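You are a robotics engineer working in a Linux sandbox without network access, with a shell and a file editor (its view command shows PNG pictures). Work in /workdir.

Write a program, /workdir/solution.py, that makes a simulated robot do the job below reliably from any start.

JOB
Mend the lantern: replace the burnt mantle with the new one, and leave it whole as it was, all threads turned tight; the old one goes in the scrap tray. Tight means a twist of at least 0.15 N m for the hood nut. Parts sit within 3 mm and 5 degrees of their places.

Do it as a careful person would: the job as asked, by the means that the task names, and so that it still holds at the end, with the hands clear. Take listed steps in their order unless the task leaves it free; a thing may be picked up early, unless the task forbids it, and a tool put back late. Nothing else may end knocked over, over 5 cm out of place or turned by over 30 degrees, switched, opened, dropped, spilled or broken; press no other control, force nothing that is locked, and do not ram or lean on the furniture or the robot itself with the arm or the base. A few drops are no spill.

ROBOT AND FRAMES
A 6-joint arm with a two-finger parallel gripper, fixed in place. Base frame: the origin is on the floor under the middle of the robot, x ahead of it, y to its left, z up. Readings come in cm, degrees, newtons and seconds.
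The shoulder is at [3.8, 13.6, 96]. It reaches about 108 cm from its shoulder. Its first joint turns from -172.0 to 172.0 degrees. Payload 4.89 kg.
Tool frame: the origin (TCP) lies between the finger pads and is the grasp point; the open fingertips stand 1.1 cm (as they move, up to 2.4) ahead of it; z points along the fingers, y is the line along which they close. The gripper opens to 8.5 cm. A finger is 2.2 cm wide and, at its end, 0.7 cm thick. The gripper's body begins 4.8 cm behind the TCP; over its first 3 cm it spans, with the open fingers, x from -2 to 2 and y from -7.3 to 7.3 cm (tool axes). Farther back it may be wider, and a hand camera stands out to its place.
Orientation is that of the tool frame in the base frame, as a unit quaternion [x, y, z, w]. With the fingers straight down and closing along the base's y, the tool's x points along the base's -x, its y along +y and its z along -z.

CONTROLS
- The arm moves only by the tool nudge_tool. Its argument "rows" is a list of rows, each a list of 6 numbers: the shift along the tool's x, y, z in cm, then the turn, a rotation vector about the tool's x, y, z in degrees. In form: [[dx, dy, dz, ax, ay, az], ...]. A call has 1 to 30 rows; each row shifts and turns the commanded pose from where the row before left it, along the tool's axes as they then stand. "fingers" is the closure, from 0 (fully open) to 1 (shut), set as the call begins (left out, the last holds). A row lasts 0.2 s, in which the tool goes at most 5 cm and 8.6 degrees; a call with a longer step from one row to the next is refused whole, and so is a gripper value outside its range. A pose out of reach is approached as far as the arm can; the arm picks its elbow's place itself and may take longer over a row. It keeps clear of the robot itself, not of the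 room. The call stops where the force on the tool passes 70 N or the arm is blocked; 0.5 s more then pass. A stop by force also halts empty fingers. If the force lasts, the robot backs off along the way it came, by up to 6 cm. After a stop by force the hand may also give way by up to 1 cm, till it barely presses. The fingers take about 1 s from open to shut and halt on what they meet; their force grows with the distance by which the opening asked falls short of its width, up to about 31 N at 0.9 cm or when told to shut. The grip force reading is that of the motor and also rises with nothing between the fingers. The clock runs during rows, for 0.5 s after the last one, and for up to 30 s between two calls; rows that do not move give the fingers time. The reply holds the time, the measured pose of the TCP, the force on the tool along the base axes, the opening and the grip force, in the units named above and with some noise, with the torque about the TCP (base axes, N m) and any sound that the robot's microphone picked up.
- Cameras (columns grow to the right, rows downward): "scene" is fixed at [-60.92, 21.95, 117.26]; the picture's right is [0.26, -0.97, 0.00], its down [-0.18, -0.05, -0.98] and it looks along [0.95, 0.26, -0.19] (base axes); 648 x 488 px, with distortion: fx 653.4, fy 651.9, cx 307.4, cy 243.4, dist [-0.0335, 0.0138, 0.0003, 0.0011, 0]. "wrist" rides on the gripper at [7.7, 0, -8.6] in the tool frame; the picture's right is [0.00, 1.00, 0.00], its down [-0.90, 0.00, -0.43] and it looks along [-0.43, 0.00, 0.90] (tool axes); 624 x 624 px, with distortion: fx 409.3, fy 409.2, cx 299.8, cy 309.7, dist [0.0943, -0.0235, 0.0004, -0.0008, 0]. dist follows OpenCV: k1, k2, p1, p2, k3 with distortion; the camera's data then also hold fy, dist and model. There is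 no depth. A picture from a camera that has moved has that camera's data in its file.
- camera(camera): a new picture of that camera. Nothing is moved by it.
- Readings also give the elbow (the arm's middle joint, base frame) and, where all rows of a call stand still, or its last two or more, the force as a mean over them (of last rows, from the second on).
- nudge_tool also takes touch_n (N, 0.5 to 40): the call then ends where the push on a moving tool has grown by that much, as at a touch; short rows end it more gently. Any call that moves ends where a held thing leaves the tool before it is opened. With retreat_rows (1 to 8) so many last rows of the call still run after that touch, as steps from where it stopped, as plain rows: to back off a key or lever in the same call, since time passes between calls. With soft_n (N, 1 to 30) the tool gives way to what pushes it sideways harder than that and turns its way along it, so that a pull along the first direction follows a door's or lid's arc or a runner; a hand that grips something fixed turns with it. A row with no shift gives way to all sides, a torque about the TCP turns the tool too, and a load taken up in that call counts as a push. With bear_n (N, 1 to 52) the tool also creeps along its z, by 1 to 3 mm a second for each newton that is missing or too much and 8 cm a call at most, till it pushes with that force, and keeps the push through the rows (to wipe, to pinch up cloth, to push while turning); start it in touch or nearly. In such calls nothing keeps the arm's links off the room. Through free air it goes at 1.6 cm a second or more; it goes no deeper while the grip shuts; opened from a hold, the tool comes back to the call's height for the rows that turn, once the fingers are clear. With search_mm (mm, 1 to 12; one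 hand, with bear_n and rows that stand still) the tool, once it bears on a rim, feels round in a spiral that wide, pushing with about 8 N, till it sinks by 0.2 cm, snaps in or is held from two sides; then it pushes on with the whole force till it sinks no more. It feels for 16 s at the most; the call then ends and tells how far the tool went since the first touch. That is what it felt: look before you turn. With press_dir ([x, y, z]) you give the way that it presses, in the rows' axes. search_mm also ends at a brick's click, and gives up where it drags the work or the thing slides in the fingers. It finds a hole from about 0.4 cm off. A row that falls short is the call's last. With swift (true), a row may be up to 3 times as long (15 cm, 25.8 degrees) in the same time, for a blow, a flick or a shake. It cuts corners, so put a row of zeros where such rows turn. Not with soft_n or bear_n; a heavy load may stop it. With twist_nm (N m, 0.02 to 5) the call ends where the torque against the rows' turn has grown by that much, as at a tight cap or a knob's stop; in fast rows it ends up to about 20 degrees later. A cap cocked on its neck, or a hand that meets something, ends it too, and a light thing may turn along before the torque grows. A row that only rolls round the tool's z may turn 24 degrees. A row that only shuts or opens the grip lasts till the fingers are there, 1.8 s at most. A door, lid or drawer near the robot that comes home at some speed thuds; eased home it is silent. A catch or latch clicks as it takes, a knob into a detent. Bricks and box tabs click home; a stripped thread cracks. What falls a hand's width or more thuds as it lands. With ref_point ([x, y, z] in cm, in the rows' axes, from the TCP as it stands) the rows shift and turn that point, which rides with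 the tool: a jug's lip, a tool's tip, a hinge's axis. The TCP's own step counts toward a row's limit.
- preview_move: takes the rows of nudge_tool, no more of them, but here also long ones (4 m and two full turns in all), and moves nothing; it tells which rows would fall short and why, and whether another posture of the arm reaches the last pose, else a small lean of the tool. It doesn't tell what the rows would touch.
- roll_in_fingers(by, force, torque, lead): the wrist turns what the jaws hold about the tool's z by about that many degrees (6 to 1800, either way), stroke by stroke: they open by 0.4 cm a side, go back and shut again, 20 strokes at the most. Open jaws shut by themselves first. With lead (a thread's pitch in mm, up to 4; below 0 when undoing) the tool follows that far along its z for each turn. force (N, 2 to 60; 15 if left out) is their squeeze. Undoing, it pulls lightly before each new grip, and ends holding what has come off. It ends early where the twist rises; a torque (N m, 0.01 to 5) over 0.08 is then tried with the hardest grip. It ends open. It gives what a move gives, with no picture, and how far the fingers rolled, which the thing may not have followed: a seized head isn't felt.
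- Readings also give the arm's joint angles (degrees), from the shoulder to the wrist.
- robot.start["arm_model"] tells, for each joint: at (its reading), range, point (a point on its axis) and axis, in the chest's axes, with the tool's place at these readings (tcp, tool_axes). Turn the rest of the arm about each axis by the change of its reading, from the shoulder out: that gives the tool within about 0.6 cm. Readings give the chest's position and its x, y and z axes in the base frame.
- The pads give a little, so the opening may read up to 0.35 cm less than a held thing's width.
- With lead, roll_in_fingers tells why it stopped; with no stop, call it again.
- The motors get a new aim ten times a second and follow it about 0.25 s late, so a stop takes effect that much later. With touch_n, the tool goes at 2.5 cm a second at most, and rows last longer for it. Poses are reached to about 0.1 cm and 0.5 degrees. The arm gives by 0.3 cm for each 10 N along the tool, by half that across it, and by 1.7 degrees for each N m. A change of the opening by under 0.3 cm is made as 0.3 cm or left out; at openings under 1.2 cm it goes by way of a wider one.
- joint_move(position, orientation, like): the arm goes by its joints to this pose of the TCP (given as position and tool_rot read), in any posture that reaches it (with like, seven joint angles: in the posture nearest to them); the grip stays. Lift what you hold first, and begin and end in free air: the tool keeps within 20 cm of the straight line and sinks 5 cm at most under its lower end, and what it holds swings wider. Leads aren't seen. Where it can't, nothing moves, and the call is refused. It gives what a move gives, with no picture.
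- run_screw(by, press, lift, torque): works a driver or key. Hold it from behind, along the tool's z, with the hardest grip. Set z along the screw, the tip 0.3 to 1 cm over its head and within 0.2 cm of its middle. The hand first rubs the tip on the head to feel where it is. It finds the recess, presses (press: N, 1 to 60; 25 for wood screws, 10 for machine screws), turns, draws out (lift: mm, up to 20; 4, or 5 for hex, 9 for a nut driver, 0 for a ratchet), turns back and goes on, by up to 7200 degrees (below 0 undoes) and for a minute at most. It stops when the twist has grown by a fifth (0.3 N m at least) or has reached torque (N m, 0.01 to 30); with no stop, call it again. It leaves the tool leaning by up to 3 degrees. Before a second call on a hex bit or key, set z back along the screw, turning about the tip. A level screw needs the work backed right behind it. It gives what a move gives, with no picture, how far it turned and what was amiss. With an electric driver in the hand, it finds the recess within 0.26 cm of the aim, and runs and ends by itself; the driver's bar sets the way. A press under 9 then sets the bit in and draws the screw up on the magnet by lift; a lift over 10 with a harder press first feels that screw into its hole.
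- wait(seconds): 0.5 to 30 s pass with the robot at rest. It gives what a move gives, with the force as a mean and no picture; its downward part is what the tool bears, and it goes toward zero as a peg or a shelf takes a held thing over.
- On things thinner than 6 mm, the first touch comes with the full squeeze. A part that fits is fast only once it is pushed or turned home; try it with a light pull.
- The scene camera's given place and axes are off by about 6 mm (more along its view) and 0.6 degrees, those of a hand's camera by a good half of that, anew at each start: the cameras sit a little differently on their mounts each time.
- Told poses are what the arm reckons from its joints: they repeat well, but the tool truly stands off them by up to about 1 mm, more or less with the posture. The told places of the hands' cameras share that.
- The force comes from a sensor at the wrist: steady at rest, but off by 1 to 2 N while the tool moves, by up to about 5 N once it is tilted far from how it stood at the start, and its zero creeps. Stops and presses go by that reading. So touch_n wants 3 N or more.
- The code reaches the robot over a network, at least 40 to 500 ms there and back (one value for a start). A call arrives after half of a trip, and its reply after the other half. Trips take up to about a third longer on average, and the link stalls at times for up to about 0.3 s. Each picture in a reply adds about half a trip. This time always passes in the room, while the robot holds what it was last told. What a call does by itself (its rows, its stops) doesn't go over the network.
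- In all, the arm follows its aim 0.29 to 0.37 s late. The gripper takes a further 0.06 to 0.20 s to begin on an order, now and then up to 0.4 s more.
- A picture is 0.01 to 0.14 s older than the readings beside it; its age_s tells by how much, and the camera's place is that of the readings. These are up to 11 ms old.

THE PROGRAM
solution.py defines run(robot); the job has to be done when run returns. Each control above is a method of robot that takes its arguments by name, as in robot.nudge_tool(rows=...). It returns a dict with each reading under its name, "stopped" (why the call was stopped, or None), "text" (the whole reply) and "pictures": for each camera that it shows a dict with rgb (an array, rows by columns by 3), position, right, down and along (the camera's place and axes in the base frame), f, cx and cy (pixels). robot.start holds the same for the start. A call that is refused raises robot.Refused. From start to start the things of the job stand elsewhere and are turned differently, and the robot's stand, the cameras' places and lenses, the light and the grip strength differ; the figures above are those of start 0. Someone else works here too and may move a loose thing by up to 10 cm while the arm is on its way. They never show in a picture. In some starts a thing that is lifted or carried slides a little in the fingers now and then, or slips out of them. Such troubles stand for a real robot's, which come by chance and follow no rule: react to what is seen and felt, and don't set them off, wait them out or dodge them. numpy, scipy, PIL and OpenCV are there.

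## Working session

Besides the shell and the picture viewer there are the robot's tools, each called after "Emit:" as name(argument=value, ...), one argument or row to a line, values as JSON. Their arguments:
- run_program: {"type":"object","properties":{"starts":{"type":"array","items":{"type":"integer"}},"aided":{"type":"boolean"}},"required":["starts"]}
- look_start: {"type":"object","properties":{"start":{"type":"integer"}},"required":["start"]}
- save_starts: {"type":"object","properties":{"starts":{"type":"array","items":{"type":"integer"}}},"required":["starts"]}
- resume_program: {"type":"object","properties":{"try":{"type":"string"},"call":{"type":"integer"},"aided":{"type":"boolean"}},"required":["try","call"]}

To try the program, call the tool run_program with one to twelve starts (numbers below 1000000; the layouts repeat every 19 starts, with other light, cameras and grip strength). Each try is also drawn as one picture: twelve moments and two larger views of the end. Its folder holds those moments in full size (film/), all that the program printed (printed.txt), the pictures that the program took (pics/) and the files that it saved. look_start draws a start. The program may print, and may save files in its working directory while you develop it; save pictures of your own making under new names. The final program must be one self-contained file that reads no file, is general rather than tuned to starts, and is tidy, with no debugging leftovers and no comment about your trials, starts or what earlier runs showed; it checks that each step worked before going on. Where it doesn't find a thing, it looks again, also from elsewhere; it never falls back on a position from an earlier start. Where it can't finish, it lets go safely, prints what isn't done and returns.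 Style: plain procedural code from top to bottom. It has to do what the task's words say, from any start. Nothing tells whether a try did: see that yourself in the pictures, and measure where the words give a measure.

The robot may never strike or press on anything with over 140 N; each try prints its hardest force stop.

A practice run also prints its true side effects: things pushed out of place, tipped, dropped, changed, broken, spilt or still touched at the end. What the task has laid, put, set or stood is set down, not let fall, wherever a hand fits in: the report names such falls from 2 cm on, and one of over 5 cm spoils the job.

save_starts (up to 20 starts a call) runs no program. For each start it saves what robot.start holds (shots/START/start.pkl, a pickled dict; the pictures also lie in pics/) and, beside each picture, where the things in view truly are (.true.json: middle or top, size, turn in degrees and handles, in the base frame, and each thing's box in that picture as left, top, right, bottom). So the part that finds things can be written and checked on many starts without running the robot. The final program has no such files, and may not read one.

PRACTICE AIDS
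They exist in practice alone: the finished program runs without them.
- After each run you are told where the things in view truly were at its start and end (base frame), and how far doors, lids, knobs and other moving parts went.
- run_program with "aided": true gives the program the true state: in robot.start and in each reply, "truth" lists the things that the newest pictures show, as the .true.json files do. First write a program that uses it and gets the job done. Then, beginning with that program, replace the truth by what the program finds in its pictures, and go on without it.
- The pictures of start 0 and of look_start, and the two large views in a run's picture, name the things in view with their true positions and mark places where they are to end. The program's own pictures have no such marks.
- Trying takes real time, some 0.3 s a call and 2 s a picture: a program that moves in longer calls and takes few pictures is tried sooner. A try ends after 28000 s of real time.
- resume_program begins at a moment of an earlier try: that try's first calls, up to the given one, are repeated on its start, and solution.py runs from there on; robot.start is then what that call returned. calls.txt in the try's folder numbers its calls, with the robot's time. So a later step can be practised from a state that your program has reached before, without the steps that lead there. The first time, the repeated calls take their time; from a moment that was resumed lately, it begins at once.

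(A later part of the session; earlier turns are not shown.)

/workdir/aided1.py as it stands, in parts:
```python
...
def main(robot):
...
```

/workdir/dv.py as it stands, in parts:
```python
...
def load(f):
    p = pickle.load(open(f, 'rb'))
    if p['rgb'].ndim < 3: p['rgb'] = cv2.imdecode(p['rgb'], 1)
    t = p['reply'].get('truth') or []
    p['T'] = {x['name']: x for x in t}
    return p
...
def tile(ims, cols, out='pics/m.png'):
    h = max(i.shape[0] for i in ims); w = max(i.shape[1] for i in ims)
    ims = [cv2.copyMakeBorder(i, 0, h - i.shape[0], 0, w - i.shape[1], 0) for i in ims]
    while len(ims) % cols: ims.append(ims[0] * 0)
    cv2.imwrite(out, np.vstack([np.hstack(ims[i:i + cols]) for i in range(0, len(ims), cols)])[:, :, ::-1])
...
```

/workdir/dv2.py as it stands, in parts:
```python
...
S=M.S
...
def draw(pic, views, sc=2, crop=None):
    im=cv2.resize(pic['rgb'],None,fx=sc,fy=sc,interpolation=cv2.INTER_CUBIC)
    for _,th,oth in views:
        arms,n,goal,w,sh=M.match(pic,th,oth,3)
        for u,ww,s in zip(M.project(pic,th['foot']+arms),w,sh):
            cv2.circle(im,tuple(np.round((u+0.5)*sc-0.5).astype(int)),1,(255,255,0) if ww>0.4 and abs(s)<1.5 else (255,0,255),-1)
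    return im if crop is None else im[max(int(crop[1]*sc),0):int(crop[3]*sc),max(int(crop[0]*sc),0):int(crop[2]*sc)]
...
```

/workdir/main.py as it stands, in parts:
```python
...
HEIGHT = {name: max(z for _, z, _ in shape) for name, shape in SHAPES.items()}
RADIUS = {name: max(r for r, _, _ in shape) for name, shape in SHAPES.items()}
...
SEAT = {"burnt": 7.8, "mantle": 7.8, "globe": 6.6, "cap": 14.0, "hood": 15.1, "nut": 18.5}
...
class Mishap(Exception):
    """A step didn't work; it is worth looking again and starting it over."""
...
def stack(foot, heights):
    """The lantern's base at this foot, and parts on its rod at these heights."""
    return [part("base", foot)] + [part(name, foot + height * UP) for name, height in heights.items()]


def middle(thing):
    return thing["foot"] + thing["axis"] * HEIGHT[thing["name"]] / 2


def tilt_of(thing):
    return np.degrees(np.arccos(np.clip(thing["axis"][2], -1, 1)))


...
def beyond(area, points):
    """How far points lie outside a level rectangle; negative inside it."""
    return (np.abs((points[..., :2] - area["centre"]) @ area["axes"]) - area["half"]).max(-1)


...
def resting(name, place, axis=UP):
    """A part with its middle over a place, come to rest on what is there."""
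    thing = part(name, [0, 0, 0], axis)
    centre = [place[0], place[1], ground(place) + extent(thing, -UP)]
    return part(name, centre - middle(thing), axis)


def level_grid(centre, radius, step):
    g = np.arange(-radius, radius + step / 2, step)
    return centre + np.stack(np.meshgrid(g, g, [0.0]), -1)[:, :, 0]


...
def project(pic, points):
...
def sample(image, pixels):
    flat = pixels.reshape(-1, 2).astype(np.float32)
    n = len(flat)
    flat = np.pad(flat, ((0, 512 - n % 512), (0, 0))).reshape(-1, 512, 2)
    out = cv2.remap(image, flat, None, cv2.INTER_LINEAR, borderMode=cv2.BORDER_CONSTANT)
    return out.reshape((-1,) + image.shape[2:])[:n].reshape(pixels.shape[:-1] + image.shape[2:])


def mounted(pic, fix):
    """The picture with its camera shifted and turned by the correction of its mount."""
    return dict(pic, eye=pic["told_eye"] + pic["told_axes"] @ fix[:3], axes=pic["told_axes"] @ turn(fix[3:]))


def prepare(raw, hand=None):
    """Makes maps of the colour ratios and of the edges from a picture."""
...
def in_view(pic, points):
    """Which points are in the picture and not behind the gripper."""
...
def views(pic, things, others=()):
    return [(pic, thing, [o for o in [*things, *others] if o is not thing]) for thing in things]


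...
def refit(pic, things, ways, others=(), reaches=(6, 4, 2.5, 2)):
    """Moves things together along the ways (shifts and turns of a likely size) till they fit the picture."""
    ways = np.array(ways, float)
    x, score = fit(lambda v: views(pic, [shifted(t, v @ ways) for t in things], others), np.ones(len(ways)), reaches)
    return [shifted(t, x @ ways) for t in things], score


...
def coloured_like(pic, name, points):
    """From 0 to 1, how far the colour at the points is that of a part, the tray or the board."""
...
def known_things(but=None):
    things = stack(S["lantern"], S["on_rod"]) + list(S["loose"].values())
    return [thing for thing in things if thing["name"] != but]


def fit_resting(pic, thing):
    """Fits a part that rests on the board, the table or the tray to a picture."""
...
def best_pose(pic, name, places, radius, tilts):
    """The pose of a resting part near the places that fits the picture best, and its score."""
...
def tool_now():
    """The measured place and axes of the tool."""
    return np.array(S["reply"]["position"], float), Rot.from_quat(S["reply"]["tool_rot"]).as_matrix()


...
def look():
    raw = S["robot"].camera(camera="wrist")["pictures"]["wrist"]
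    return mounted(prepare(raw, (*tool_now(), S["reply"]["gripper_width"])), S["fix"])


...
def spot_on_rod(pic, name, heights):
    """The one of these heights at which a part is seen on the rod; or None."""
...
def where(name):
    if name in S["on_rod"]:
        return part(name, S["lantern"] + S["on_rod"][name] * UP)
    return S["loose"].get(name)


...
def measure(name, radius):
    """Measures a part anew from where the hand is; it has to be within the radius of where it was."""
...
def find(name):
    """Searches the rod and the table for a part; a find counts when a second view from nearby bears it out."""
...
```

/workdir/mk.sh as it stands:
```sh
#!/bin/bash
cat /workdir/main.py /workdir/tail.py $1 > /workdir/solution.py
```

```bash
cd /workdir; grep -v "  nut " runs/015_start0/log.txt | sed -n 18,200p | cut -c1-170
```

```text
  34.5     refit mantle 2 0.17 moved [0.05, 0.02, 0.0] ('err', [-3.71, -18.41, -1.47], 'tilt', 0, 0)
  34.5 hold [56.15, 0.0, 2.25]
  39.1 look 6 [47.99, 68.5, 97.58] [56.0, -0.0]
  39.1     refit base 2 1.0 moved [-0.02, 0.0, 0.0] ('err', [0.02, 0.01, -0.06], 'tilt', 0, 0)
  42.3 look 7 [47.99, 68.52, 94.58] [56.0, -0.0]
  42.3     refit base 2 0.94 moved [-0.0, 0.03, 0.0] ('err', [0.02, 0.03, -0.06], 'tilt', 0, 0)
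 160.3   held nut [-0.0, -0.0, 2.61] [0.0, 0.0, -1.0] 2.2 ('err', [-0.01, 0.0, 0.9], 'tilt', 0, 0)
 161.7 place [-8.0, -10.0, 0.0] 56.15
 176.3   stop stopped in row 13: the force on the tool changed by as much    [40.01, 58.52, 76.29] [0.2, 0.6, -0.6] -0.01 2.2
 179.6 look 8 [40.04, 58.5, 83.93] [56.0, 0.0]
 179.6     refit nut 2 0.86 moved [0.01, -0.0, 0.0] ('err', [-0.02, 0.06, -0.02], 'tilt', 0, 0)
 179.6 === done ('nut', 'board')
 179.6 hold [56.15, 0.0, 4.0]
 184.9 look 9 [48.1, 68.56, 96.96] [56.0, 0.0]
 184.9     refit base 2 1.0 moved [-0.0, -0.01, 0.0] ('err', [0.01, 0.03, -0.06], 'tilt', 0, 0)
 188.6 look 10 [48.1, 68.56, 92.87] [56.0, 0.0]
 188.6     refit base 2 0.94 moved [-0.02, 0.03, 0.0] ('err', [-0.0, 0.05, -0.06], 'tilt', 0, 0)
 192.3   held hood [-0.03, 0.0, 4.28] [0.0, -0.0, -1.0] 4.08 ('err', [-0.0, 0.05, -0.02], 'tilt', 0, 0)
 195.5 place [-26.0, 6.0, 0.0] 56.15
 207.1   stop stopped in row 14: the force on the tool changed by as much    [21.98, 74.55, 77.78] [0.1, 0.1, 0.0] -0.02 4.08
 210.4 look 11 [21.98, 74.53, 86.46] [56.0, -0.0]
 210.4     refit hood 2 0.96 moved [0.04, 0.02, 0.0] ('err', [-0.03, 0.09, -0.07], 'tilt', 0, 0)
 210.4 === done ('hood', 'board')
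 210.4 hold [56.15, 0.0, 2.7]
 216.1 look 12 [48.0, 68.52, 97.01] [56.0, -0.0]
 216.1     refit base 2 0.94 moved [0.02, -0.03, 0.0] ('err', [0.02, 0.03, -0.06], 'tilt', 0, 0)
 220.5 look 13 [47.98, 68.57, 91.13] [56.0, -0.0]
 220.5     refit base 2 0.91 moved [0.02, 0.0, 0.0] ('err', [0.03, 0.03, -0.06], 'tilt', 0, 0)
 225.2   held cap [0.02, -0.01, 3.62] [-0.0, 0.0, -1.0] 2.72 ('err', [-0.01, 0.05, 0.03], 'tilt', 0, 0)
 228.7 place [-30.0, -6.0, 0.0] 56.15
 240.7   stop stopped in row 15: the force on the tool changed by as much    [18.05, 62.57, 77.09] [0.3, 0.4, 0.2] -0.01 2.72
 243.8 look 14 [18.02, 62.56, 85.24] [56.0, 0.0]
 243.8     refit cap 2 0.98 moved [0.02, -0.01, 0.0] ('err', [-0.0, 0.06, 0.03], 'tilt', 0, 0)
 243.8 === done ('cap', 'board')
 243.8 hold [56.15, 0.0, 5.8]
 249.9 look 15 [48.0, 68.69, 96.87] [56.0, -0.0]
 249.9     refit base 2 0.87 moved [-0.02, -0.0, 0.0] ('err', [0.01, 0.02, -0.06], 'tilt', 0, 0)
 255.3 look 16 [48.0, 68.7, 88.36] [56.0, -0.0]
 255.3     refit base 2 0.89 moved [0.01, -0.0, 0.0] ('err', [0.02, 0.02, -0.06], 'tilt', 0, 0)
 259.6   held globe [0.03, -0.04, 8.51] [-0.0, 0.0, -1.0] 5.68 ('err', [0.0, 0.03, -0.02], 'tilt', 0, 0)
 267.1 place [4.0, -12.0, 0.0] 56.15
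 278.1   stop stopped in row 14: the force on the tool changed by as much    [51.98, 56.56, 81.97] [0.3, 0.2, 0.4] -0.02 5.68
 281.8 look 17 [52.01, 56.65, 93.03] [56.0, 0.0]
 281.8     refit globe 2 0.97 moved [-0.03, -0.03, 0.0] ('err', [0.07, 0.07, -0.02], 'tilt', 0, 0)
 281.8 === done ('globe', 'board')
 281.8 hold [56.15, 33.0, 2.9]
 286.5 look 18 [47.66, 68.02, 96.97] [56.0, 33.0]
 286.5     refit base 2 0.91 moved [0.05, -0.05, 0.0] ('err', [0.06, -0.03, -0.06], 'tilt', 0, 0)
 293.5 look 19 [47.71, 68.05, 84.47] [56.0, 33.0]
 293.5     refit base 2 0.77 moved [-0.02, 0.05, 0.0] ('err', [0.05, 0.02, -0.06], 'tilt', 0, 0)
 299.6   held burnt [1.22, 0.03, 3.12] [-0.54, -0.01, -0.84] 3.0 ('err', [-0.03, 0.07, 0.03], 'tilt', 0, 0)
 317.5   stop stopped in row 16: the force on the tool changed by as much    [68.97, 63.03, 77.19] [-0.2, -0.5, 1.1] -0.05 3.0
 321.0 look 20 [68.96, 63.01, 86.62] [56.0, 33.0]
 321.0     refit burnt 2 0.95 moved [0.0, -0.03, 0.0] ('err', [0.07, -0.05, 0.03], 'tilt', 0, 0)
 326.5 look 21 [65.98, 58.63, 103.54] [56.0, -0.0]
 326.5 === done ('burnt', 'tray')
 326.5 hold [56.15, 33.0, 2.9]
 333.2 look 22 [33.94, 68.8, 82.95] [56.0, 33.0]
 333.2     refit mantle 2 0.94 moved [0.01, -0.01, 0.0] ('err', [0.08, 0.03, 0.03], 'tilt', 0, 0)
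 337.8 look 23 [34.16, 68.87, 76.91] [56.0, 33.0]
 337.8     refit mantle 2 0.92 moved [0.03, 0.05, 0.0] ('err', [0.06, 0.03, 0.03], 'tilt', 0, 0)
 348.1 look 24 [44.73, 63.75, 103.66] [56.0, -0.0]
 348.1     refit base 2 0.89 moved [-0.07, 0.0, 0.0] ('err', [-0.02, 0.02, -0.06], 'tilt', 0, 0)
 349.7 look 25 [48.07, 68.7, 97.14] [56.0, -0.0]
 349.7     refit base 2 0.98 moved [0.03, 0.01, 0.0] ('err', [0.01, 0.03, -0.06], 'tilt', 0, 0)
 349.7     refit mantle 3 0.43 moved [-0.03, 0.01, 0.22] ('err', [13.57, -0.66, 8.05], 'tilt', 0, 0)
 349.7     refit mantle 3 0.38 moved [0.08, -0.03, 0.35] ('err', [13.68, -0.7, 8.98], 'tilt', 0, 0)
 349.7     refit mantle 3 0.4 moved [0.03, 0.0, -0.41] ('err', [13.64, -0.67, 9.02], 'tilt', 0, 0)
 349.7     refit mantle 3 0.41 moved [0.05, 0.04, -0.09] ('err', [13.66, -0.63, 10.14], 'tilt', 0, 0)
 349.7     refit mantle 3 0.34 moved [-0.01, -0.03, -0.45] ('err', [13.59, -0.7, 10.58], 'tilt', 0, 0)
 349.7     refit mantle 3 0.33 moved [-0.02, -0.04, -0.12] ('err', [13.59, -0.71, 11.71], 'tilt', 0, 0)
 349.7     refit mantle 3 0.3 moved [0.01, 0.03, 0.13] ('err', [13.61, -0.64, 12.76], 'tilt', 0, 0)
 349.7     refit mantle 3 0.32 moved [-0.01, -0.02, -0.49] ('err', [13.6, -0.69, 12.95], 'tilt', 0, 0)
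 349.7     refit mantle 3 0.29 moved [-0.02, 0.1, -0.27] ('err', [13.59, -0.57, 13.96], 'tilt', 0, 0)
 349.7     refit mantle 3 0.22 moved [0.0, 0.07, 0.05] ('err', [13.61, -0.6, 15.08], 'tilt', 0, 0)
 349.7     refit mantle 3 0.19 moved [0.09, 0.12, -0.02] ('err', [13.7, -0.55, 15.82], 'tilt', 0, 0)
 349.7     refit mantle 3 0.31 moved [-0.07, 0.04, -0.08] ('err', [13.53, -0.63, 16.55], 'tilt', 0, 0)
 349.7     refit mantle 3 0.21 moved [0.02, -0.04, 0.13] ('err', [13.63, -0.71, 17.56], 'tilt', 0, 0)
 349.7     refit mantle 3 0.24 moved [0.07, 0.04, -0.11] ('err', [13.68, -0.62, 18.12], 'tilt', 0, 0)
 349.7     refit mantle 3 0.18 moved [-0.01, -0.02, -0.07] ('err', [13.6, -0.69, 18.96], 'tilt', 0, 0)
 352.6 look 26 [30.78, 63.99, 103.64] [56.0, -0.0]
 352.6     refit mantle 2 0.92 moved [-0.04, -0.03, 0.0] ('err', [-0.03, 0.04, 0.03], 'tilt', 0, 0)
 352.6     refit mantle 2 0.35 moved [-0.01, -0.01, 0.0] ('err', [15.19, 23.65, -1.47], 'tilt', 0, 0)
 352.6     refit mantle 2 0.07 moved [0.06, 0.03, 0.0] ('err', [-1.97, -20.27, -1.47], 'tilt', 0, 0)
 354.9 look 27 [34.1, 63.48, 103.64] [86.0, -0.0]
 354.9     refit mantle 2 0.93 moved [-0.08, -0.07, 0.0] ('err', [-0.02, 0.05, 0.03], 'tilt', 0, 0)
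 354.9     refit mantle 3 0.57 moved [0.0, -0.04, 0.0] ('err', [0.75, 0.3, -0.8], 'tilt', 90, 0)
 354.9     refit mantle 3 0.55 moved [-0.02, -0.04, 0.0] ('err', [0.73, 0.29, -0.8], 'tilt', 90, 0)
 354.9     refit mantle 3 0.58 moved [0.02, 0.08, 0.0] ('err', [0.77, 0.58, -0.8], 'tilt', 90, 0)
 354.9 hold [56.15, 33.0, 2.9]
 361.5 look 28 [34.05, 68.97, 82.97] [56.0, 33.0]
 361.5     refit mantle 2 0.94 moved [-0.04, -0.03, 0.0] ('err', [0.1, 0.02, 0.03], 'tilt', 0, 0)
 366.0 look 29 [34.2, 68.94, 76.98] [56.0, 33.0]
 366.0     refit mantle 2 0.94 moved [0.01, 0.02, 0.0] ('err', [0.05, 0.04, 0.03], 'tilt', 0, 0)
 376.4 look 30 [44.79, 63.8, 103.65] [56.0, -0.0]
 376.4     refit base 2 0.89 moved [-0.03, -0.01, 0.0] ('err', [-0.02, 0.02, -0.06], 'tilt', 0, 0)
 378.0 look 31 [47.99, 68.77, 97.17] [56.0, -0.0]
 378.0     refit base 2 0.98 moved [0.05, 0.01, 0.0] ('err', [0.03, 0.03, -0.06], 'tilt', 0, 0)
 378.0     refit mantle 3 0.39 moved [0.01, 0.08, 0.11] ('err', [13.64, -0.59, 7.95], 'tilt', 0, 0)
 378.0     refit mantle 3 0.43 moved [0.03, 0.02, 0.33] ('err', [13.66, -0.65, 8.97], 'tilt', 0, 0)
 378.0     refit mantle 3 0.4 moved [0.01, 0.04, -0.46] ('err', [13.64, -0.63, 8.97], 'tilt', 0, 0)
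 378.0     refit mantle 3 0.36 moved [0.06, 0.02, 0.06] ('err', [13.69, -0.65, 10.29], 'tilt', 0, 0)
 378.0     refit mantle 3 0.35 moved [-0.02, -0.1, -0.14] ('err', [13.61, -0.77, 10.89], 'tilt', 0, 0)
 378.0     refit mantle 3 0.33 moved [0.06, -0.0, -0.3] ('err', [13.69, -0.67, 11.53], 'tilt', 0, 0)
 378.0     refit mantle 3 0.41 moved [0.15, 0.18, -0.54] ('err', [13.78, -0.49, 12.09], 'tilt', 0, 0)
 378.0     refit mantle 3 0.3 moved [0.01, -0.01, -0.44] ('err', [13.64, -0.68, 12.99], 'tilt', 0, 0)
 378.0     refit mantle 3 0.33 moved [0.05, 0.18, -0.47] ('err', [13.68, -0.49, 13.76], 'tilt', 0, 0)
 378.0     refit mantle 3 0.28 moved [-0.0, -0.14, 0.34] ('err', [13.63, -0.81, 15.37], 'tilt', 0, 0)
 378.0     refit mantle 3 0.24 moved [0.06, -0.08, 0.21] ('err', [13.69, -0.75, 16.04], 'tilt', 0, 0)
 378.0     refit mantle 3 0.2 moved [-0.1, 0.06, 0.07] ('err', [13.53, -0.61, 16.7], 'tilt', 0, 0)
 378.0     refit mantle 3 0.24 moved [-0.1, -0.11, 0.15] ('err', [13.53, -0.78, 17.58], 'tilt', 0, 0)
 378.0     refit mantle 3 0.2 moved [-0.04, -0.03, 0.14] ('err', [13.59, -0.7, 18.37], 'tilt', 0, 0)
 378.0     refit mantle 3 0.18 moved [0.02, -0.02, 0.04] ('err', [13.65, -0.69, 19.07], 'tilt', 0, 0)
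 380.6 look 32 [30.82, 64.0, 103.71] [56.0, -0.0]
 380.6     refit mantle 2 0.92 moved [-0.05, -0.03, 0.0] ('err', [-0.03, 0.05, 0.03], 'tilt', 0, 0)
 380.6     refit mantle 2 0.4 moved [0.01, 0.0, 0.0] ('err', [15.21, 23.66, -1.47], 'tilt', 0, 0)
 380.6     refit mantle 2 0.07 moved [-0.03, 0.03, 0.0] ('err', [-1.48, -20.27, -1.47], 'tilt', 0, 0)
 383.0 look 33 [33.99, 63.58, 103.67] [86.0, -0.0]
 383.0     refit mantle 2 0.95 moved [-0.06, -0.08, 0.0] ('err', [-0.01, 0.05, 0.03], 'tilt', 0, 0)
 383.0     refit mantle 3 0.58 moved [0.01, -0.08, 0.0] ('err', [0.76, 0.26, -0.8], 'tilt', 90, 0)
 383.0     refit mantle 3 0.57 moved [-0.01, -0.06, 0.0] ('err', [0.74, 0.28, -0.8], 'tilt', 90, 0)
 383.0     refit mantle 3 0.51 moved [0.03, 0.06, 0.0] ('err', [0.78, 0.56, -0.8], 'tilt', 90, 0)
 383.0 hold [56.15, 33.0, 2.9]
 389.3 look 34 [34.08, 69.0, 83.09] [56.0, 33.0]
 389.3     refit mantle 2 0.93 moved [-0.01, -0.02, 0.0] ('err', [0.06, 0.02, 0.03], 'tilt', 0, 0)
 393.9 look 35 [34.17, 68.99, 77.1] [56.0, 33.0]
 393.9     refit mantle 2 0.94 moved [0.01, 0.04, 0.0] ('err', [0.06, 0.05, 0.03], 'tilt', 0, 0)
 404.3 look 36 [44.77, 63.82, 103.79] [56.0, -0.0]
 404.3     refit base 2 0.89 moved [-0.08, -0.01, 0.0] ('err', [-0.05, 0.02, -0.06], 'tilt', 0, 0)
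 405.9 look 37 [48.0, 68.8, 97.28] [56.0, -0.0]
 405.9     refit base 2 0.98 moved [0.08, 0.01, 0.0] ('err', [0.02, 0.03, -0.06], 'tilt', 0, 0)
 405.9     refit mantle 3 0.4 moved [0.03, 0.05, 0.16] ('err', [13.66, -0.63, 7.99], 'tilt', 0, 0)
 405.9     refit mantle 3 0.41 moved [-0.02, 0.01, 0.41] ('err', [13.61, -0.66, 9.05], 'tilt', 0, 0)
 405.9     refit mantle 3 0.4 moved [-0.02, 0.01, -0.35] ('err', [13.61, -0.66, 9.08], 'tilt', 0, 0)
 405.9     refit mantle 3 0.35 moved [0.09, 0.03, 0.02] ('err', [13.71, -0.65, 10.25], 'tilt', 0, 0)
 405.9     refit mantle 3 0.39 moved [0.02, -0.06, -0.31] ('err', [13.64, -0.73, 10.72], 'tilt', 0, 0)
 405.9     refit mantle 3 0.36 moved [-0.0, 0.02, 0.18] ('err', [13.62, -0.65, 12.01], 'tilt', 0, 0)
 405.9     refit mantle 3 0.4 moved [0.08, 0.11, -0.35] ('err', [13.71, -0.56, 12.28], 'tilt', 0, 0)
 405.9     refit mantle 3 0.34 moved [-0.05, -0.03, -0.37] ('err', [13.58, -0.7, 13.06], 'tilt', 0, 0)
 405.9     refit mantle 3 0.23 moved [-0.02, 0.1, -0.22] ('err', [13.6, -0.57, 14.01], 'tilt', 0, 0)
 405.9     refit mantle 3 0.24 moved [0.03, 0.09, 0.16] ('err', [13.65, -0.58, 15.19], 'tilt', 0, 0)
 405.9     refit mantle 3 0.21 moved [0.06, 0.06, 0.04] ('err', [13.68, -0.61, 15.87], 'tilt', 0, 0)
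 405.9     refit mantle 3 0.16 moved [0.04, -0.0, -0.08] ('err', [13.66, -0.67, 16.55], 'tilt', 0, 0)
 405.9     refit mantle 3 0.17 moved [-0.01, -0.04, -0.0] ('err', [13.61, -0.71, 17.43], 'tilt', 0, 0)
 405.9     refit mantle 3 0.15 moved [-0.03, 0.03, 0.02] ('err', [13.6, -0.64, 18.25], 'tilt', 0, 0)
 405.9     refit mantle 3 0.2 moved [-0.05, -0.11, -0.01] ('err', [13.58, -0.78, 19.02], 'tilt', 0, 0)
 408.6 look 38 [30.81, 64.07, 103.84] [56.0, -0.0]
 408.6     refit mantle 2 0.83 moved [-0.02, -0.02, 0.0] ('err', [0.0, 0.07, 0.03], 'tilt', 0, 0)
 408.6     refit mantle 2 0.31 moved [0.11, -0.07, 0.0] ('err', [12.77, 23.82, -1.47], 'tilt', 0, 0)
 408.6     refit mantle 2 0.07 moved [0.03, 0.06, 0.0] ('err', [-1.32, -20.23, -1.47], 'tilt', 0, 0)
 408.6     refit mantle 3 0.5 moved [-0.12, 0.08, 0.0] ('err', [0.59, 0.53, -0.8], 'tilt', 90, 0)
 408.6     refit mantle 3 0.47 moved [0.01, -0.07, 0.0] ('err', [0.55, 0.38, -0.8], 'tilt', 90, 0)
 408.6     refit mantle 3 0.53 moved [0.07, 0.18, 0.0] ('err', [0.95, 0.63, -0.8], 'tilt', 90, 0)
 408.6     refit mantle 3 0.48 moved [0.05, -0.13, 0.0] ('err', [0.27, 0.65, -0.8], 'tilt', 90, 0)
 411.2 look 39 [34.07, 63.69, 103.8] [86.0, -0.0]
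 411.2     refit mantle 2 0.88 moved [0.06, 0.05, 0.0] ('err', [-0.01, 0.04, 0.03], 'tilt', 0, 0)
 411.2     refit mantle 3 0.6 moved [-0.03, -0.09, 0.0] ('err', [0.75, 0.26, -0.8], 'tilt', 90, 0)
 411.2     refit mantle 3 0.54 moved [-0.05, -0.07, 0.0] ('err', [0.73, 0.29, -0.8], 'tilt', 90, 0)
 411.2     refit mantle 3 0.6 moved [0.0, 0.14, 0.0] ('err', [0.79, 0.66, -0.8], 'tilt', 90, 0)
 411.2 hold [56.15, 33.0, 2.9]
 417.5 look 40 [34.14, 69.01, 83.16] [56.0, 33.0]
 417.5     refit mantle 2 0.96 moved [0.01, -0.03, 0.0] ('err', [0.07, 0.01, 0.03], 'tilt', 0, 0)
 422.1 look 41 [34.21, 69.03, 77.13] [56.0, 33.0]
 422.1     refit mantle 2 0.91 moved [-0.02, -0.0, 0.0] ('err', [0.09, 0.05, 0.03], 'tilt', 0, 0)
 432.3 look 42 [44.86, 63.92, 103.87] [56.0, 0.0]
 432.3     refit base 2 0.91 moved [-0.08, 0.0, 0.0] ('err', [-0.05, 0.03, -0.06], 'tilt', 0, 0)
 433.9 look 43 [48.06, 68.89, 97.31] [56.0, 0.0]
 433.9     refit base 2 0.99 moved [0.07, -0.01, 0.0] ('err', [0.02, 0.02, -0.06], 'tilt', 0, 0)
 433.9     refit mantle 3 0.41 moved [0.05, 0.13, 0.11] ('err', [13.67, -0.55, 7.95], 'tilt', 0, 0)
 433.9     refit mantle 3 0.32 moved [0.07, 0.05, -0.08] ('err', [13.69, -0.63, 8.55], 'tilt', 0, 0)
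 433.9     refit mantle 3 0.37 moved [-0.01, -0.05, -0.17] ('err', [13.61, -0.73, 9.26], 'tilt', 0, 0)
 433.9     refit mantle 3 0.38 moved [-0.03, 0.07, 0.27] ('err', [13.59, -0.61, 10.5], 'tilt', 0, 0)
 433.9     refit mantle 3 0.41 moved [-0.05, -0.03, 0.07] ('err', [13.57, -0.71, 11.1], 'tilt', 0, 0)
 433.9     refit mantle 3 0.36 moved [-0.13, -0.16, 0.03] ('err', [13.49, -0.84, 11.86], 'tilt', 0, 0)
 433.9     refit mantle 3 0.47 moved [0.05, 0.07, -0.09] ('err', [13.67, -0.61, 12.54], 'tilt', 0, 0)
 433.9     refit mantle 3 0.33 moved [-0.06, -0.06, -0.05] ('err', [13.56, -0.74, 13.39], 'tilt', 0, 0)
 433.9     refit mantle 3 0.21 moved [-0.06, -0.02, -0.06] ('err', [13.56, -0.7, 14.17], 'tilt', 0, 0)
 433.9     refit mantle 3 0.19 moved [-0.08, -0.01, 0.04] ('err', [13.54, -0.68, 15.07], 'tilt', 0, 0)
 433.9     refit mantle 3 0.24 moved [-0.05, -0.08, 0.1] ('err', [13.57, -0.76, 15.93], 'tilt', 0, 0)
 433.9     refit mantle 3 0.18 moved [-0.0, -0.1, 0.07] ('err', [13.62, -0.78, 16.7], 'tilt', 0, 0)
 433.9     refit mantle 3 0.26 moved [-0.03, -0.05, 0.13] ('err', [13.59, -0.73, 17.56], 'tilt', 0, 0)
 433.9     refit mantle 3 0.21 moved [-0.04, -0.1, -0.02] ('err', [13.58, -0.78, 18.22], 'tilt', 0, 0)
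 433.9     refit mantle 3 0.26 moved [-0.08, -0.06, 0.08] ('err', [13.54, -0.74, 19.11], 'tilt', 0, 0)
```

```bash
cd /workdir; cat dv2.py; cat dv.py
```

```text
import pickle, glob, cv2, numpy as np, time, importlib
from scipy.spatial.transform import Rotation as Rot
from dv import load, tile, NAMES
import main as M
S=M.S
np.set_printoptions(precision=2,suppress=True,linewidth=200)
FX=pickle.load(open('fix2.pkl','rb'))
def getpic(f, fix=None):
    p=load(f); r=p['reply']
    hand=(np.array(r['position']),Rot.from_quat(r['tool_rot']).as_matrix(),r['gripper_width']) if 'tool_rot' in r and p['rgb'].shape[0]==624 else None
    q=M.prepare(p,hand); q['T']=p['T']; q['rgb']=p['rgb']
    return q if fix is None else M.mounted(q,fix)
def draw(pic, views, sc=2, crop=None):
    im=cv2.resize(pic['rgb'],None,fx=sc,fy=sc,interpolation=cv2.INTER_CUBIC)
    for _,th,oth in views:
        arms,n,goal,w,sh=M.match(pic,th,oth,3)
        for u,ww,s in zip(M.project(pic,th['foot']+arms),w,sh):
            cv2.circle(im,tuple(np.round((u+0.5)*sc-0.5).astype(int)),1,(255,255,0) if ww>0.4 and abs(s)<1.5 else (255,0,255),-1)
    return im if crop is None else im[max(int(crop[1]*sc),0):int(crop[3]*sc),max(int(crop[0]*sc),0):int(crop[2]*sc)]
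def setup(run):
    ps=[getpic(f,FX[run]) for f in sorted(glob.glob(f'{run}/00[13456]_*.pkl'))]
    L=np.array(ps[1]['T']['hood nut']['centre']); L[2]=73.5
    S.update(lantern=L,shoulder=np.array([6,0,96.]),on_rod=['burnt','globe','cap','hood','nut'],loose={},tray=None)
    ring=np.array([L+11*M.heading(a) for a in range(0,360,6)])
    S['wood']=np.median(np.vstack([M.sample(p['colour'],M.project(p,ring[M.in_view(p,ring)])) for p in ps]),0)
    S['board']=M.spot_area(ps,'board',0); S['tray']=M.spot_tray(ps)
    return ps,L
def sync(p):
    S['on_rod']=[];S['loose']={}
    T=p['T']
    if 'lantern base' in T: S['lantern']=np.r_[T['lantern base']['centre'][:2],73.5]
    for n,N in NAMES.items():
        if n=='base' or N not in T: continue
        c=np.array(T[N]['centre'])
        if abs(c[2]-73.5-M.SEAT[n]-M.HEIGHT[n]/2)<0.25 and np.linalg.norm((c-S['lantern'])[:2])<0.6: S['on_rod'].append(n)
        elif c[2]<74.1+M.HEIGHT[n]/2: S['loose'][n]=M.resting(n,c)
import pickle, glob, cv2, numpy as np
def load(f):
    p = pickle.load(open(f, 'rb'))
    if p['rgb'].ndim < 3: p['rgb'] = cv2.imdecode(p['rgb'], 1)
    t = p['reply'].get('truth') or []
    p['T'] = {x['name']: x for x in t}
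    return p
def proj(p, X):
    d = np.asarray(X, float) - p['position']
    x, y, z = d @ p['right'], d @ p['down'], d @ p['along']
    x, y = x / z, y / z
    k1, k2, p1, p2, k3 = p['dist']; r2 = x * x + y * y
    g = 1 + k1 * r2 + k2 * r2 * r2
    return np.stack([p['cx'] + p['f'] * (x * g + 2 * p1 * x * y + p2 * (r2 + 2 * x * x)), p['cy'] + p['fy'] * (y * g + p1 * (r2 + 2 * y * y) + 2 * p2 * x * y)], -1)
def tile(ims, cols, out='pics/m.png'):
    h = max(i.shape[0] for i in ims); w = max(i.shape[1] for i in ims)
    ims = [cv2.copyMakeBorder(i, 0, h - i.shape[0], 0, w - i.shape[1], 0) for i in ims]
    while len(ims) % cols: ims.append(ims[0] * 0)
    cv2.imwrite(out, np.vstack([np.hstack(ims[i:i + cols]) for i in range(0, len(ims), cols)])[:, :, ::-1])
import vis
from scipy.spatial.transform import Rotation as Rot
NAMES={'base':'lantern base','burnt':'burnt mantle','mantle':'new mantle','globe':'glass globe','cap':'heat cap','hood':'lantern hood','nut':'hood nut'}
HT={'base':19.5,'burnt':4.7,'mantle':4.7,'globe':8.0,'cap':2.3,'hood':3.4,'nut':1.6}
def getpic(f, fix=None):
    p=load(f); r=p['reply']
    hand=(np.array(r['position']),Rot.from_quat(r['tool_rot']).as_matrix(),r['gripper_width']) if 'tool_rot' in r and p['rgb'].shape[0]==624 else None
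    q=vis.prepare(p,hand); q['T']=p['T']
    return q if fix is None else vis.mounted(q,fix)
def draw(pic, views, sc=2, crop=None):
    im=cv2.resize(pic['rgb'],None,fx=sc,fy=sc,interpolation=cv2.INTER_CUBIC)
    for th,oth in views:
        arms,n,goal,w,sh=vis.match(pic,th,oth,3)
        for u,ww,s in zip(vis.project(pic,th['foot']+arms),w,sh):
            cv2.circle(im,tuple(np.round((u+0.5)*sc-0.5).astype(int)),1,(255,255,0) if ww>0.4 and abs(s)<1.5 else (255,0,255),-1)
    return im if crop is None else im[int(crop[1]*sc):int(crop[3]*sc),int(crop[0]*sc):int(crop[2]*sc)]
def calib(run):
    pics=[getpic(f) for f in sorted(glob.glob(f'{run}/*_cal.pkl'))]
    L=np.array(pics[0]['T']['hood nut']['centre']); L[2]=73.5
    def scene(v):
        st=vis.stack(L+[v[0],v[1],0],['base','hood','nut'])
        return [(vis.mounted(p,v[2:]),t,[o for o in st if o is not t]) for p in pics for t in st]
    x,s=vis.fit(scene,np.zeros(8),[1,1,.35,.35,.35,.4,.4,.4],(14,10,6,4,2.5,2))
    return x,s,scene
```

```bash
cd /workdir; cat >> dv2.py <<'E'
def restore(f):
    """Loads a picture of the dev build with the program's state at that moment."""
    p=load(f); S.clear(); S.update(p['S']); S['reply']=p['reply']
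    q=M.mounted(M.prepare(p,(*M.tool_now(),p['reply']['gripper_width'])),S['fix']); q['T']=p['T']; q['rgb']=p['rgb']
    return q
E
grep -n "look\|=== \|stop\|held" runs/015_start0/log.txt | awk '$2>480' | cut -c1-150 | head -60; grep -n "refit hood" runs/015_start0/log.txt | awk '$2>690' | head -8 | cut -c1-150
cat > t11.py <<'E'
from dv2 import *
ims=[]
for n in (22,23):
    p=restore(f'runs/015_start0/{n:03d}.pkl'); th=S['loose']['mantle']
    pts=M.level_grid(M.middle(th),0.9,0.45).reshape(-1,3)
    print((M.sample(p['colour'],M.project(p,pts))-S['wood'])[::3], M.in_view(p,pts).mean())
    ims.append(draw(p,M.views(p,[th]),1))
tile(ims,2)
E
python t11.py
```

```text
257: 488.4 look 54 [44.88, 63.99, 104.01] [56.0, 0.0]
259: 490.0 look 55 [48.2, 68.96, 97.45] [56.0, 0.0]
276: 492.6 look 56 [30.93, 64.21, 104.04] [56.0, 0.0]
280: 494.9 look 57 [34.1, 63.73, 104.05] [86.0, 0.0]
286: 501.3 look 58 [34.17, 69.19, 83.41] [56.0, 33.0]
288: 505.9 look 59 [34.27, 69.11, 77.37] [56.0, 33.0]
290: 511.9   held mantle [1.25, -0.01, 3.18] [-0.55, 0.0, -0.84] 2.96 ('err', [0.07, 0.03, 0.03], 'tilt', 0, 0)
291: 516.4 look 60 [47.74, 67.89, 97.61] [56.0, 33.0]
295: 516.4   held mantle [1.28, -0.06, 3.17] [-0.55, 0.0, -0.84] 2.96 ('err', [0.05, 0.02, 0.0], 'tilt', 0, 0)
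296: 528.0   stop stopped in row 10: the force on the tool changed by as much    [47.59, 67.93, 92.12] [-0.1, 0.6, 0.0] -0.09 2.96
297: 529.4 look 61 [47.58, 67.91, 92.49] [56.0, 33.0]
301: 529.4   held mantle [1.25, -0.0, 3.16] [-0.56, 0.0, -0.83] 2.96 ('err', [0.07, 0.0, 0.01], 'tilt', 1, 0)
302: 540.2   stop stopped in row 12: the force on the tool changed by as much    [47.7, 67.94, 84.61] [-0.2, -0.1, 1.1] -0.06 2.96
303: 543.7 look 62 [47.67, 67.94, 97.04] [56.0, 33.0]
306: 543.7 === done ('mantle', 'rod')
308: 549.3 look 63 [52.07, 56.58, 86.19] [56.0, 0.0]
310: 553.1 look 64 [52.07, 56.6, 81.99] [56.0, 0.0]
312: 557.2   held globe [-0.07, 0.03, 8.44] [0.01, -0.0, -1.0] 5.68 ('err', [0.09, 0.07, -0.02], 'tilt', 0, 0)
313: 561.7 look 65 [47.97, 68.44, 102.71] [56.0, 0.0]
322: 561.7   held globe [-0.06, 0.04, 8.51] [0.01, -0.0, -1.0] 5.68 ('err', [0.06, 0.05, -0.0], 'tilt', 0, 0)
323: 585.3   stop stopped in row 12: the force on the tool changed by as much    [47.98, 68.53, 88.55] [0.4, 0.3, 0.8] 0.0 5.68
324: 588.4 look 66 [47.97, 68.47, 97.01] [56.0, 0.0]
327: 588.4 === done ('globe', 'rod')
329: 595.1 look 67 [18.06, 62.62, 82.13] [56.0, -0.0]
331: 599.3 look 68 [18.03, 62.64, 76.97] [56.0, -0.0]
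333: 605.0   held cap [-0.02, 0.02, 3.64] [0.0, -0.0, -1.0] 2.72 ('err', [0.05, 0.04, 0.03], 'tilt', 0, 0)
334: 616.5 look 69 [44.69, 63.52, 103.47] [56.0, 0.0]
336: 618.4 look 70 [47.9, 68.49, 97.04] [56.0, 0.0]
345: 621.8 look 71 [14.53, 57.57, 103.53] [56.0, 0.0]
350: 624.2 look 72 [17.33, 56.55, 103.54] [86.0, 0.0]
356: 630.2 look 73 [17.7, 62.57, 82.22] [56.0, 0.0]
358: 634.5 look 74 [17.76, 62.57, 77.04] [56.0, 0.0]
360: 639.9   held cap [-0.02, 0.01, 3.58] [-0.0, -0.0, -1.0] 2.68 ('err', [0.04, 0.02, 0.03], 'tilt', 0, 0)
361: 645.1 look 75 [47.87, 68.59, 98.0] [56.0, 0.0]
365: 645.1   held cap [-0.02, 0.03, 3.65] [-0.0, -0.0, -1.0] 2.68 ('err', [0.07, 0.03, -0.1], 'tilt', 0, 0)
366: 661.9   stop stopped in row 12: the force on the tool changed by as much    [47.95, 68.48, 91.07] [0.9, 0.2, -0.1] -0.02 2.6
367: 664.6 look 76 [47.95, 68.46, 97.0] [56.0, 0.0]
370: 664.6 === done ('cap', 'rod')
372: 670.8 look 77 [22.07, 74.61, 82.12] [56.0, 0.0]
374: 674.6 look 78 [22.07, 74.6, 77.75] [56.0, 0.0]
376: 679.0   held hood [0.03, 0.01, 4.32] [-0.0, -0.0, -1.0] 4.08 ('err', [-0.02, 0.1, -0.07], 'tilt', 0, 0)
377: 684.1 look 79 [48.0, 68.57, 98.52] [56.0, -0.0]
381: 684.1   held hood [0.07, 0.05, 4.31] [-0.0, -0.0, -1.0] 4.08 ('err', [0.03, 0.05, 0.01], 'tilt', 0, 0)
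382: 696.7   stop stopped in row 10: the force on the tool changed by as much    [48.08, 68.58, 92.87] [0.8, 0.6, 0.2] -0.02 4.04
383: 699.3 look 80 [48.07, 68.6, 96.97] [56.0, -0.0]
388: 706.8 look 81 [44.66, 63.48, 103.43] [56.0, 0.0]
392: 709.0 look 82 [48.02, 68.51, 97.02] [56.0, 0.0]
397: 711.3 look 83 [44.76, 63.53, 103.43] [56.0, 0.0]
398: 713.1 look 84 [50.12, 63.65, 103.42] [56.0, 0.0]
402: 715.5 look 85 [35.8, 63.45, 103.52] [56.0, 0.0]
404: 718.6 look 86 [65.12, 62.36, 103.46] [56.0, 0.0]
409: 722.4 look 87 [21.54, 63.09, 103.51] [56.0, 0.0]
410: 726.4 look 88 [58.4, 65.18, 103.43] [146.0, 0.0]
411: 728.6 look 89 [44.15, 64.95, 103.49] [146.0, 0.0]
412: 732.4 look 90 [67.45, 58.65, 103.56] [146.0, 0.0]
413: 736.6 look 91 [29.91, 64.79, 103.45] [146.0, 0.0]
414: 743.2 look 92 [48.41, 71.92, 103.51] [-34.0, -0.0]
415: 745.4 look 93 [34.08, 71.65, 103.45] [-34.0, -0.0]
418: 749.1 look 94 [59.53, 66.04, 103.56] [-34.0, -0.0]
419: 752.8 look 95 [19.75, 71.44, 103.51] [-34.0, -0.0]
399: 713.1     refit hood 2 0.36 moved [-0.11, -0.17, 0.0] ('err', [0.71, 11.36, -15.17], 'tilt', 0, 0)
400: 713.1     refit hood 2 0.49 moved [0.02, 0.24, 0.0] ('err', [28.16, 26.3, -16.67], 'tilt', 0, 0)
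401: 713.1     refit hood 2 0.37 moved [-0.07, 0.11, 0.0] ('err', [28.8, 23.21, -16.62], 'tilt', 180, 0)
403: 715.5     refit hood 2 0.36 moved [-0.06, 0.1, 0.0] ('err', [10.47, 11.54, -15.17], 'tilt', 0, 0)
405: 718.6     refit hood 2 0.4 moved [-0.11, 0.01, 0.0] ('err', [40.3, 24.64, -16.67], 'tilt', 0, 0)
406: 718.6     refit hood 2 0.35 moved [-0.03, -0.08, 0.0] ('err', [28.38, 24.81, -16.67], 'tilt', 0, 0)
407: 718.6     refit hood 2 0.44 moved [-0.06, 0.05, 0.0] ('err', [36.86, 25.17, -16.62], 'tilt', 180, 0)
408: 718.6     refit hood 2 0.36 moved [-0.15, 0.15, 0.0] ('err', [28.03, 23.24, -16.62], 'tilt', 180, 0)
[[-0.19  0.34  0.32]
 [-0.19  0.33  0.31]
 [-0.19  0.35  0.43]
 [-0.19  0.33  0.26]
 [-0.2   0.35  0.54]
 [-0.19  0.34  0.42]
 [-0.2   0.35  0.49]
 [-0.2   0.35  0.5 ]
 [-0.19  0.33  0.35]] 1.0
[[-0.15  0.27 -0.32]
 [-0.17  0.3  -0.26]
 [-0.16  0.3  -0.23]
 [-0.17  0.3  -0.36]
 [-0.16  0.3  -0.23]
 [-0.13  0.26 -0.55]
 [-0.16  0.29 -0.28]
 [-0.13  0.26 -0.54]
 [-0.17  0.3  -0.29]] 1.0
```

View /workdir/pics/m.png

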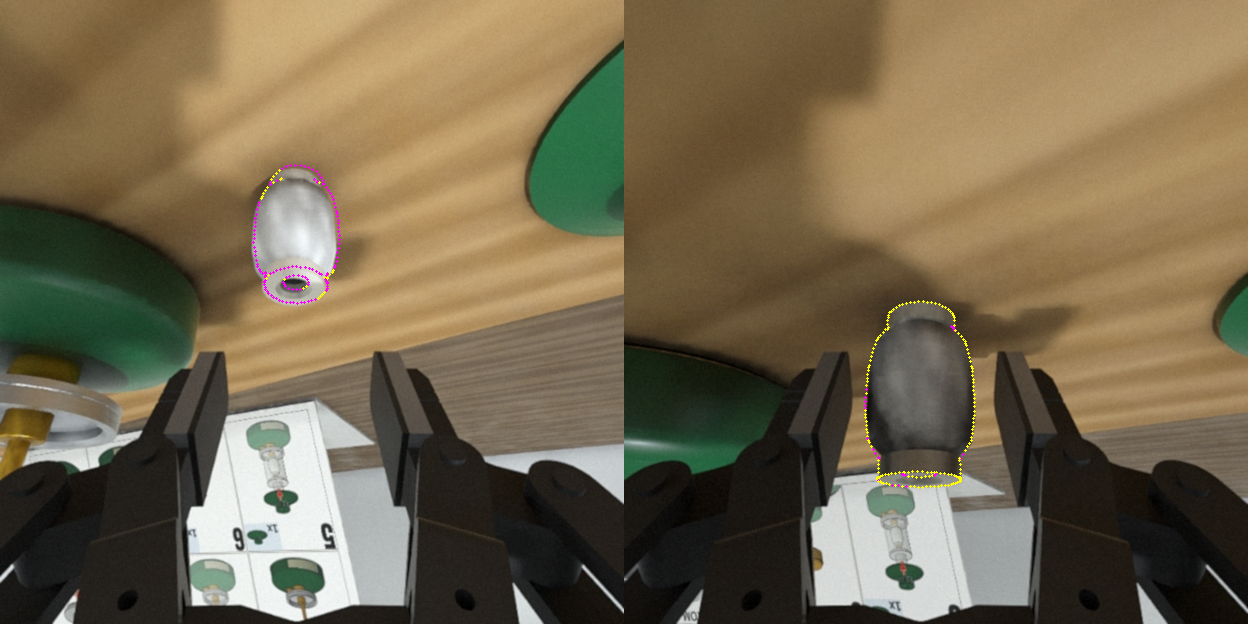

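```bash
cd /workdir; sed -n '303,306p;324,327p;367,370p;383,396p' runs/015_start0/log.txt | cut -c1-150; grep -A6 "look" runs/015_start3/log.txt | awk '$1>556 && $1<568' | cut -c1-150
cat > t11.py <<'E'
from dv2 import *
ims=[]
for n in (80,82):
    p=restore(f'runs/015_start0/{n:03d}.pkl')
    th=M.stack(S['lantern'],dict(S['on_rod'],hood=15.1))
    ims.append(draw(p,M.views(p,th),1))
tile(ims,2)
E
python t11.py
```

```text
 543.7 look 62 [47.67, 67.94, 97.04] [56.0, 33.0]
 543.7     refit base 2 0.74 moved [0.0, -0.02, 0.0] ('err', [0.07, -0.02, -0.06], 'tilt', 0, 0)
 543.7     refit mantle 3 0.82 moved [-0.01, -0.08, 0.11] ('err', [0.07, -0.11, 0.14], 'tilt', 0, 0)
 543.7 === done ('mantle', 'rod')
 588.4 look 66 [47.97, 68.47, 97.01] [56.0, 0.0]
 588.4     refit base 2 0.84 moved [-0.02, 0.02, 0.0] ('err', [0.0, 0.03, -0.06], 'tilt', 0, 0)
 588.4     refit globe 3 0.87 moved [-0.04, 0.06, -0.05] ('err', [0.06, 0.09, -0.07], 'tilt', 0, 0)
 588.4 === done ('globe', 'rod')
 664.6 look 76 [47.95, 68.46, 97.0] [56.0, 0.0]
 664.6     refit base 2 0.71 moved [0.01, 0.0, 0.0] ('err', [0.01, 0.02, -0.06], 'tilt', 0, 0)
 664.6     refit cap 3 0.92 moved [-0.06, 0.0, -0.01] ('err', [0.06, 0.02, 0.02], 'tilt', 0, 0)
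 664.6 === done ('cap', 'rod')
 699.3 look 80 [48.07, 68.6, 96.97] [56.0, -0.0]
 699.3     refit base 2 0.43 moved [-0.0, -0.0, 0.0] ('err', [0.01, 0.04, -0.06], 'tilt', 0, 0)
 699.3     refit base 2 0.3 moved [0.05, -0.04, 0.0] ('err', [3.02, 8.09, -0.06], 'tilt', 0, 0)
 699.3     refit base 2 0.43 moved [-0.06, 0.12, 0.0] ('err', [0.01, 0.04, -0.06], 'tilt', 0, 0)
 699.3     refit base 2 0.31 moved [0.04, 0.11, 0.0] ('err', [1.41, 8.08, -0.06], 'tilt', 0, 0)
 706.8 look 81 [44.66, 63.48, 103.43] [56.0, 0.0]
 706.8     refit base 2 0.65 moved [-0.03, 0.0, 0.0] ('err', [-0.02, 0.05, -0.06], 'tilt', 0, 0)
 706.8     refit base 2 0.49 moved [0.07, 0.05, 0.0] ('err', [0.44, 0.88, -0.06], 'tilt', 0, 0)
 706.8     refit base 2 0.54 moved [0.02, -0.01, 0.0] ('err', [0.09, 0.21, -0.06], 'tilt', 0, 0)
 709.0 look 82 [48.02, 68.51, 97.02] [56.0, 0.0]
 709.0     refit base 2 0.42 moved [0.06, -0.0, 0.0] ('err', [0.04, 0.04, -0.06], 'tilt', 0, 0)
 709.0     refit base 2 0.28 moved [-0.02, -0.09, 0.0] ('err', [3.2, 8.28, -0.06], 'tilt', 0, 0)
 709.0     refit base 2 0.43 moved [-0.03, 0.02, 0.0] ('err', [0.04, 0.04, -0.06], 'tilt', 0, 0)
 709.0     refit base 2 0.28 moved [-0.19, 0.02, 0.0] ('err', [1.23, 7.25, -0.06], 'tilt', 0, 0)
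 561.0   stop stopped in row 12: the force on the tool changed by as much    [43.0, 78.46, 92.85] [-0.6, -0.4, -0.3] 0.01 4.08
 564.0 look 44 [42.99, 78.45, 97.03] [64.0, -0.0]
 564.0     refit base 2 0.49 moved [-0.02, 0.02, 0.0] ('err', [-0.07, -0.1, -0.06], 'tilt', 0, 0)
 564.0     refit base 2 0.48 moved [-0.07, -0.01, 0.0] ('err', [-0.07, -0.1, -0.06], 'tilt', 0, 0)
 564.0     refit base 2 0.49 moved [-0.02, 0.04, 0.0] ('err', [-0.07, -0.1, -0.06], 'tilt', 0, 0)
 564.0     refit base 2 0.23 moved [-0.06, 0.06, 0.0] ('err', [0.94, 7.82, -0.06], 'tilt', 0, 0)
```

View /workdir/pics/m.png

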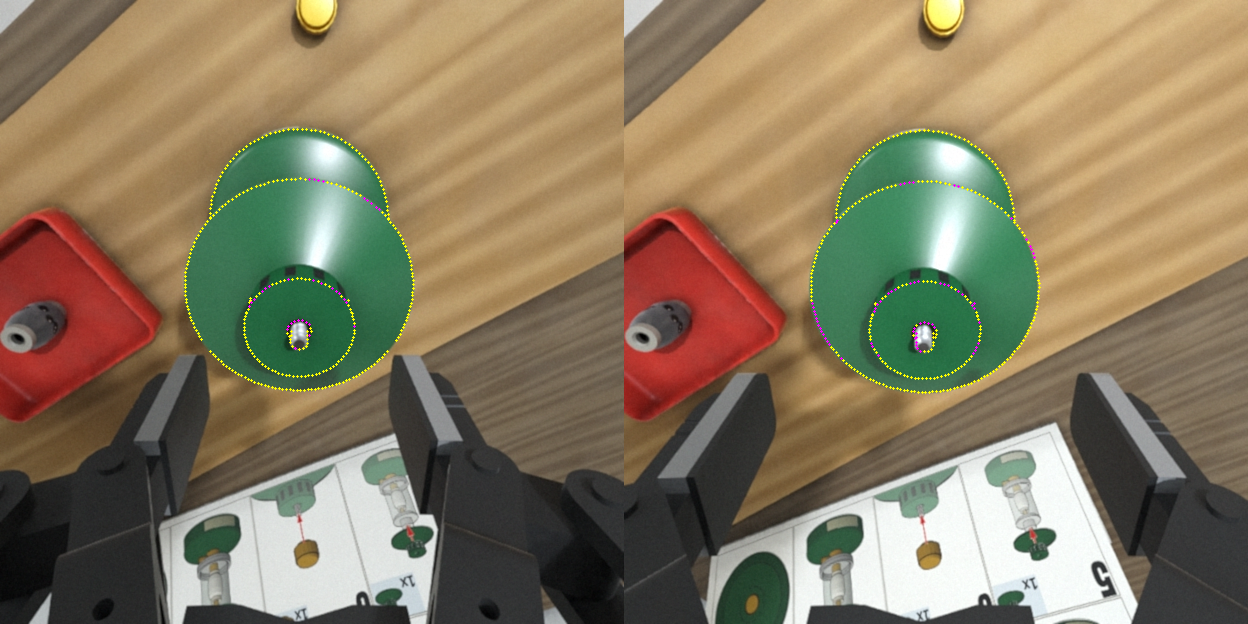

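```bash
cd /workdir; cat > ed.py <<'E'
def sub(*pairs, f='/workdir/main.py'):
    s=open(f).read()
    for old,new in zip(pairs[::2],pairs[1::2]):
        assert s.count(old)==1,(s.count(old),old)
        s=s.replace(old,new)
    open(f,'w').write(s)
E
python - <<'E'
from ed import sub
sub('''    (thing,), score = refit(pic, [thing], ways, known_things(but=thing["name"]), reaches=(4, 2.5, 2))
    if thing["name"] not in ("globe", "base"):
        score *= min(coloured_like(pic, thing["name"], level_grid(middle(thing), 0.6 * RADIUS[thing["name"]], 0.2))
                     .mean() / 0.25, 1)
    return thing, score
''','''    (thing,), score = refit(pic, [thing], ways, known_things(but=thing["name"]), reaches=(4, 2.5, 2))
    return thing, score
''',
'''            fits.append(fit_resting(pic, resting(name, middle(thing), thing["axis"])))
''','''            thing, score = fit_resting(pic, resting(name, middle(thing), thing["axis"]))
            if name != "globe":
                score *= min(coloured_like(pic, name, level_grid(middle(thing), 0.6 * RADIUS[name], 0.2)).mean() * 4, 1)
            fits.append((thing, score))
''',
'''def measure_lantern(pic):
    """Brings the lantern's place up to date, also if it was moved; tells whether it is in the picture."""
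''','''def measure_lantern(pic, perhaps=()):
    """Brings the lantern's place up to date, also if it was moved; tells whether it is in the picture.

    Those parts that are perhaps on the rod may hide some of it."""
''',
'''        base, *above = stack(foot, S["on_rod"])
''','''        base, *above = stack(foot, {name: SEAT[name] for name in perhaps} | S["on_rod"])
''',
'''        if measure_lantern(pic):
            break
''','''        if measure_lantern(pic, [name]):
            break
''',
'''    height = spot_on_rod(pic, name, np.arange(SEAT[name], HEIGHT["base"], 0.8)) if measure_lantern(pic) else None
''','''    measure_lantern(pic, [name])
    height = spot_on_rod(pic, name, np.arange(SEAT[name], HEIGHT["base"], 0.8))
''',
'''    if not measure_lantern(pic) or spot_on_rod''','''    if not measure_lantern(pic, [name]) or spot_on_rod''',
'''    name = thing["name"]
    S["loose"][name], score = best_pose(look(), name, [middle(thing)], 2.0, [round(tilt_of(thing) / 90) * 90])
    if score < 0.6:
        raise Mishap("it didn't stay where it was put")
''','''    S["loose"][thing["name"]] = thing
    measure(thing["name"], 1.5)
''',
'''            if where(name) is None:
                find(name)
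''','''            if where(name) is None:
                find(name)
                if goal == "rod" and name != "nut" and S["on_rod"].get(name) == SEAT[name]:
                    return
                if goal == "tray" and beyond(S["tray"], middle(where(name))) < -1.5:
                    return
''')
E
./mk.sh
```

```text
(no output)
```

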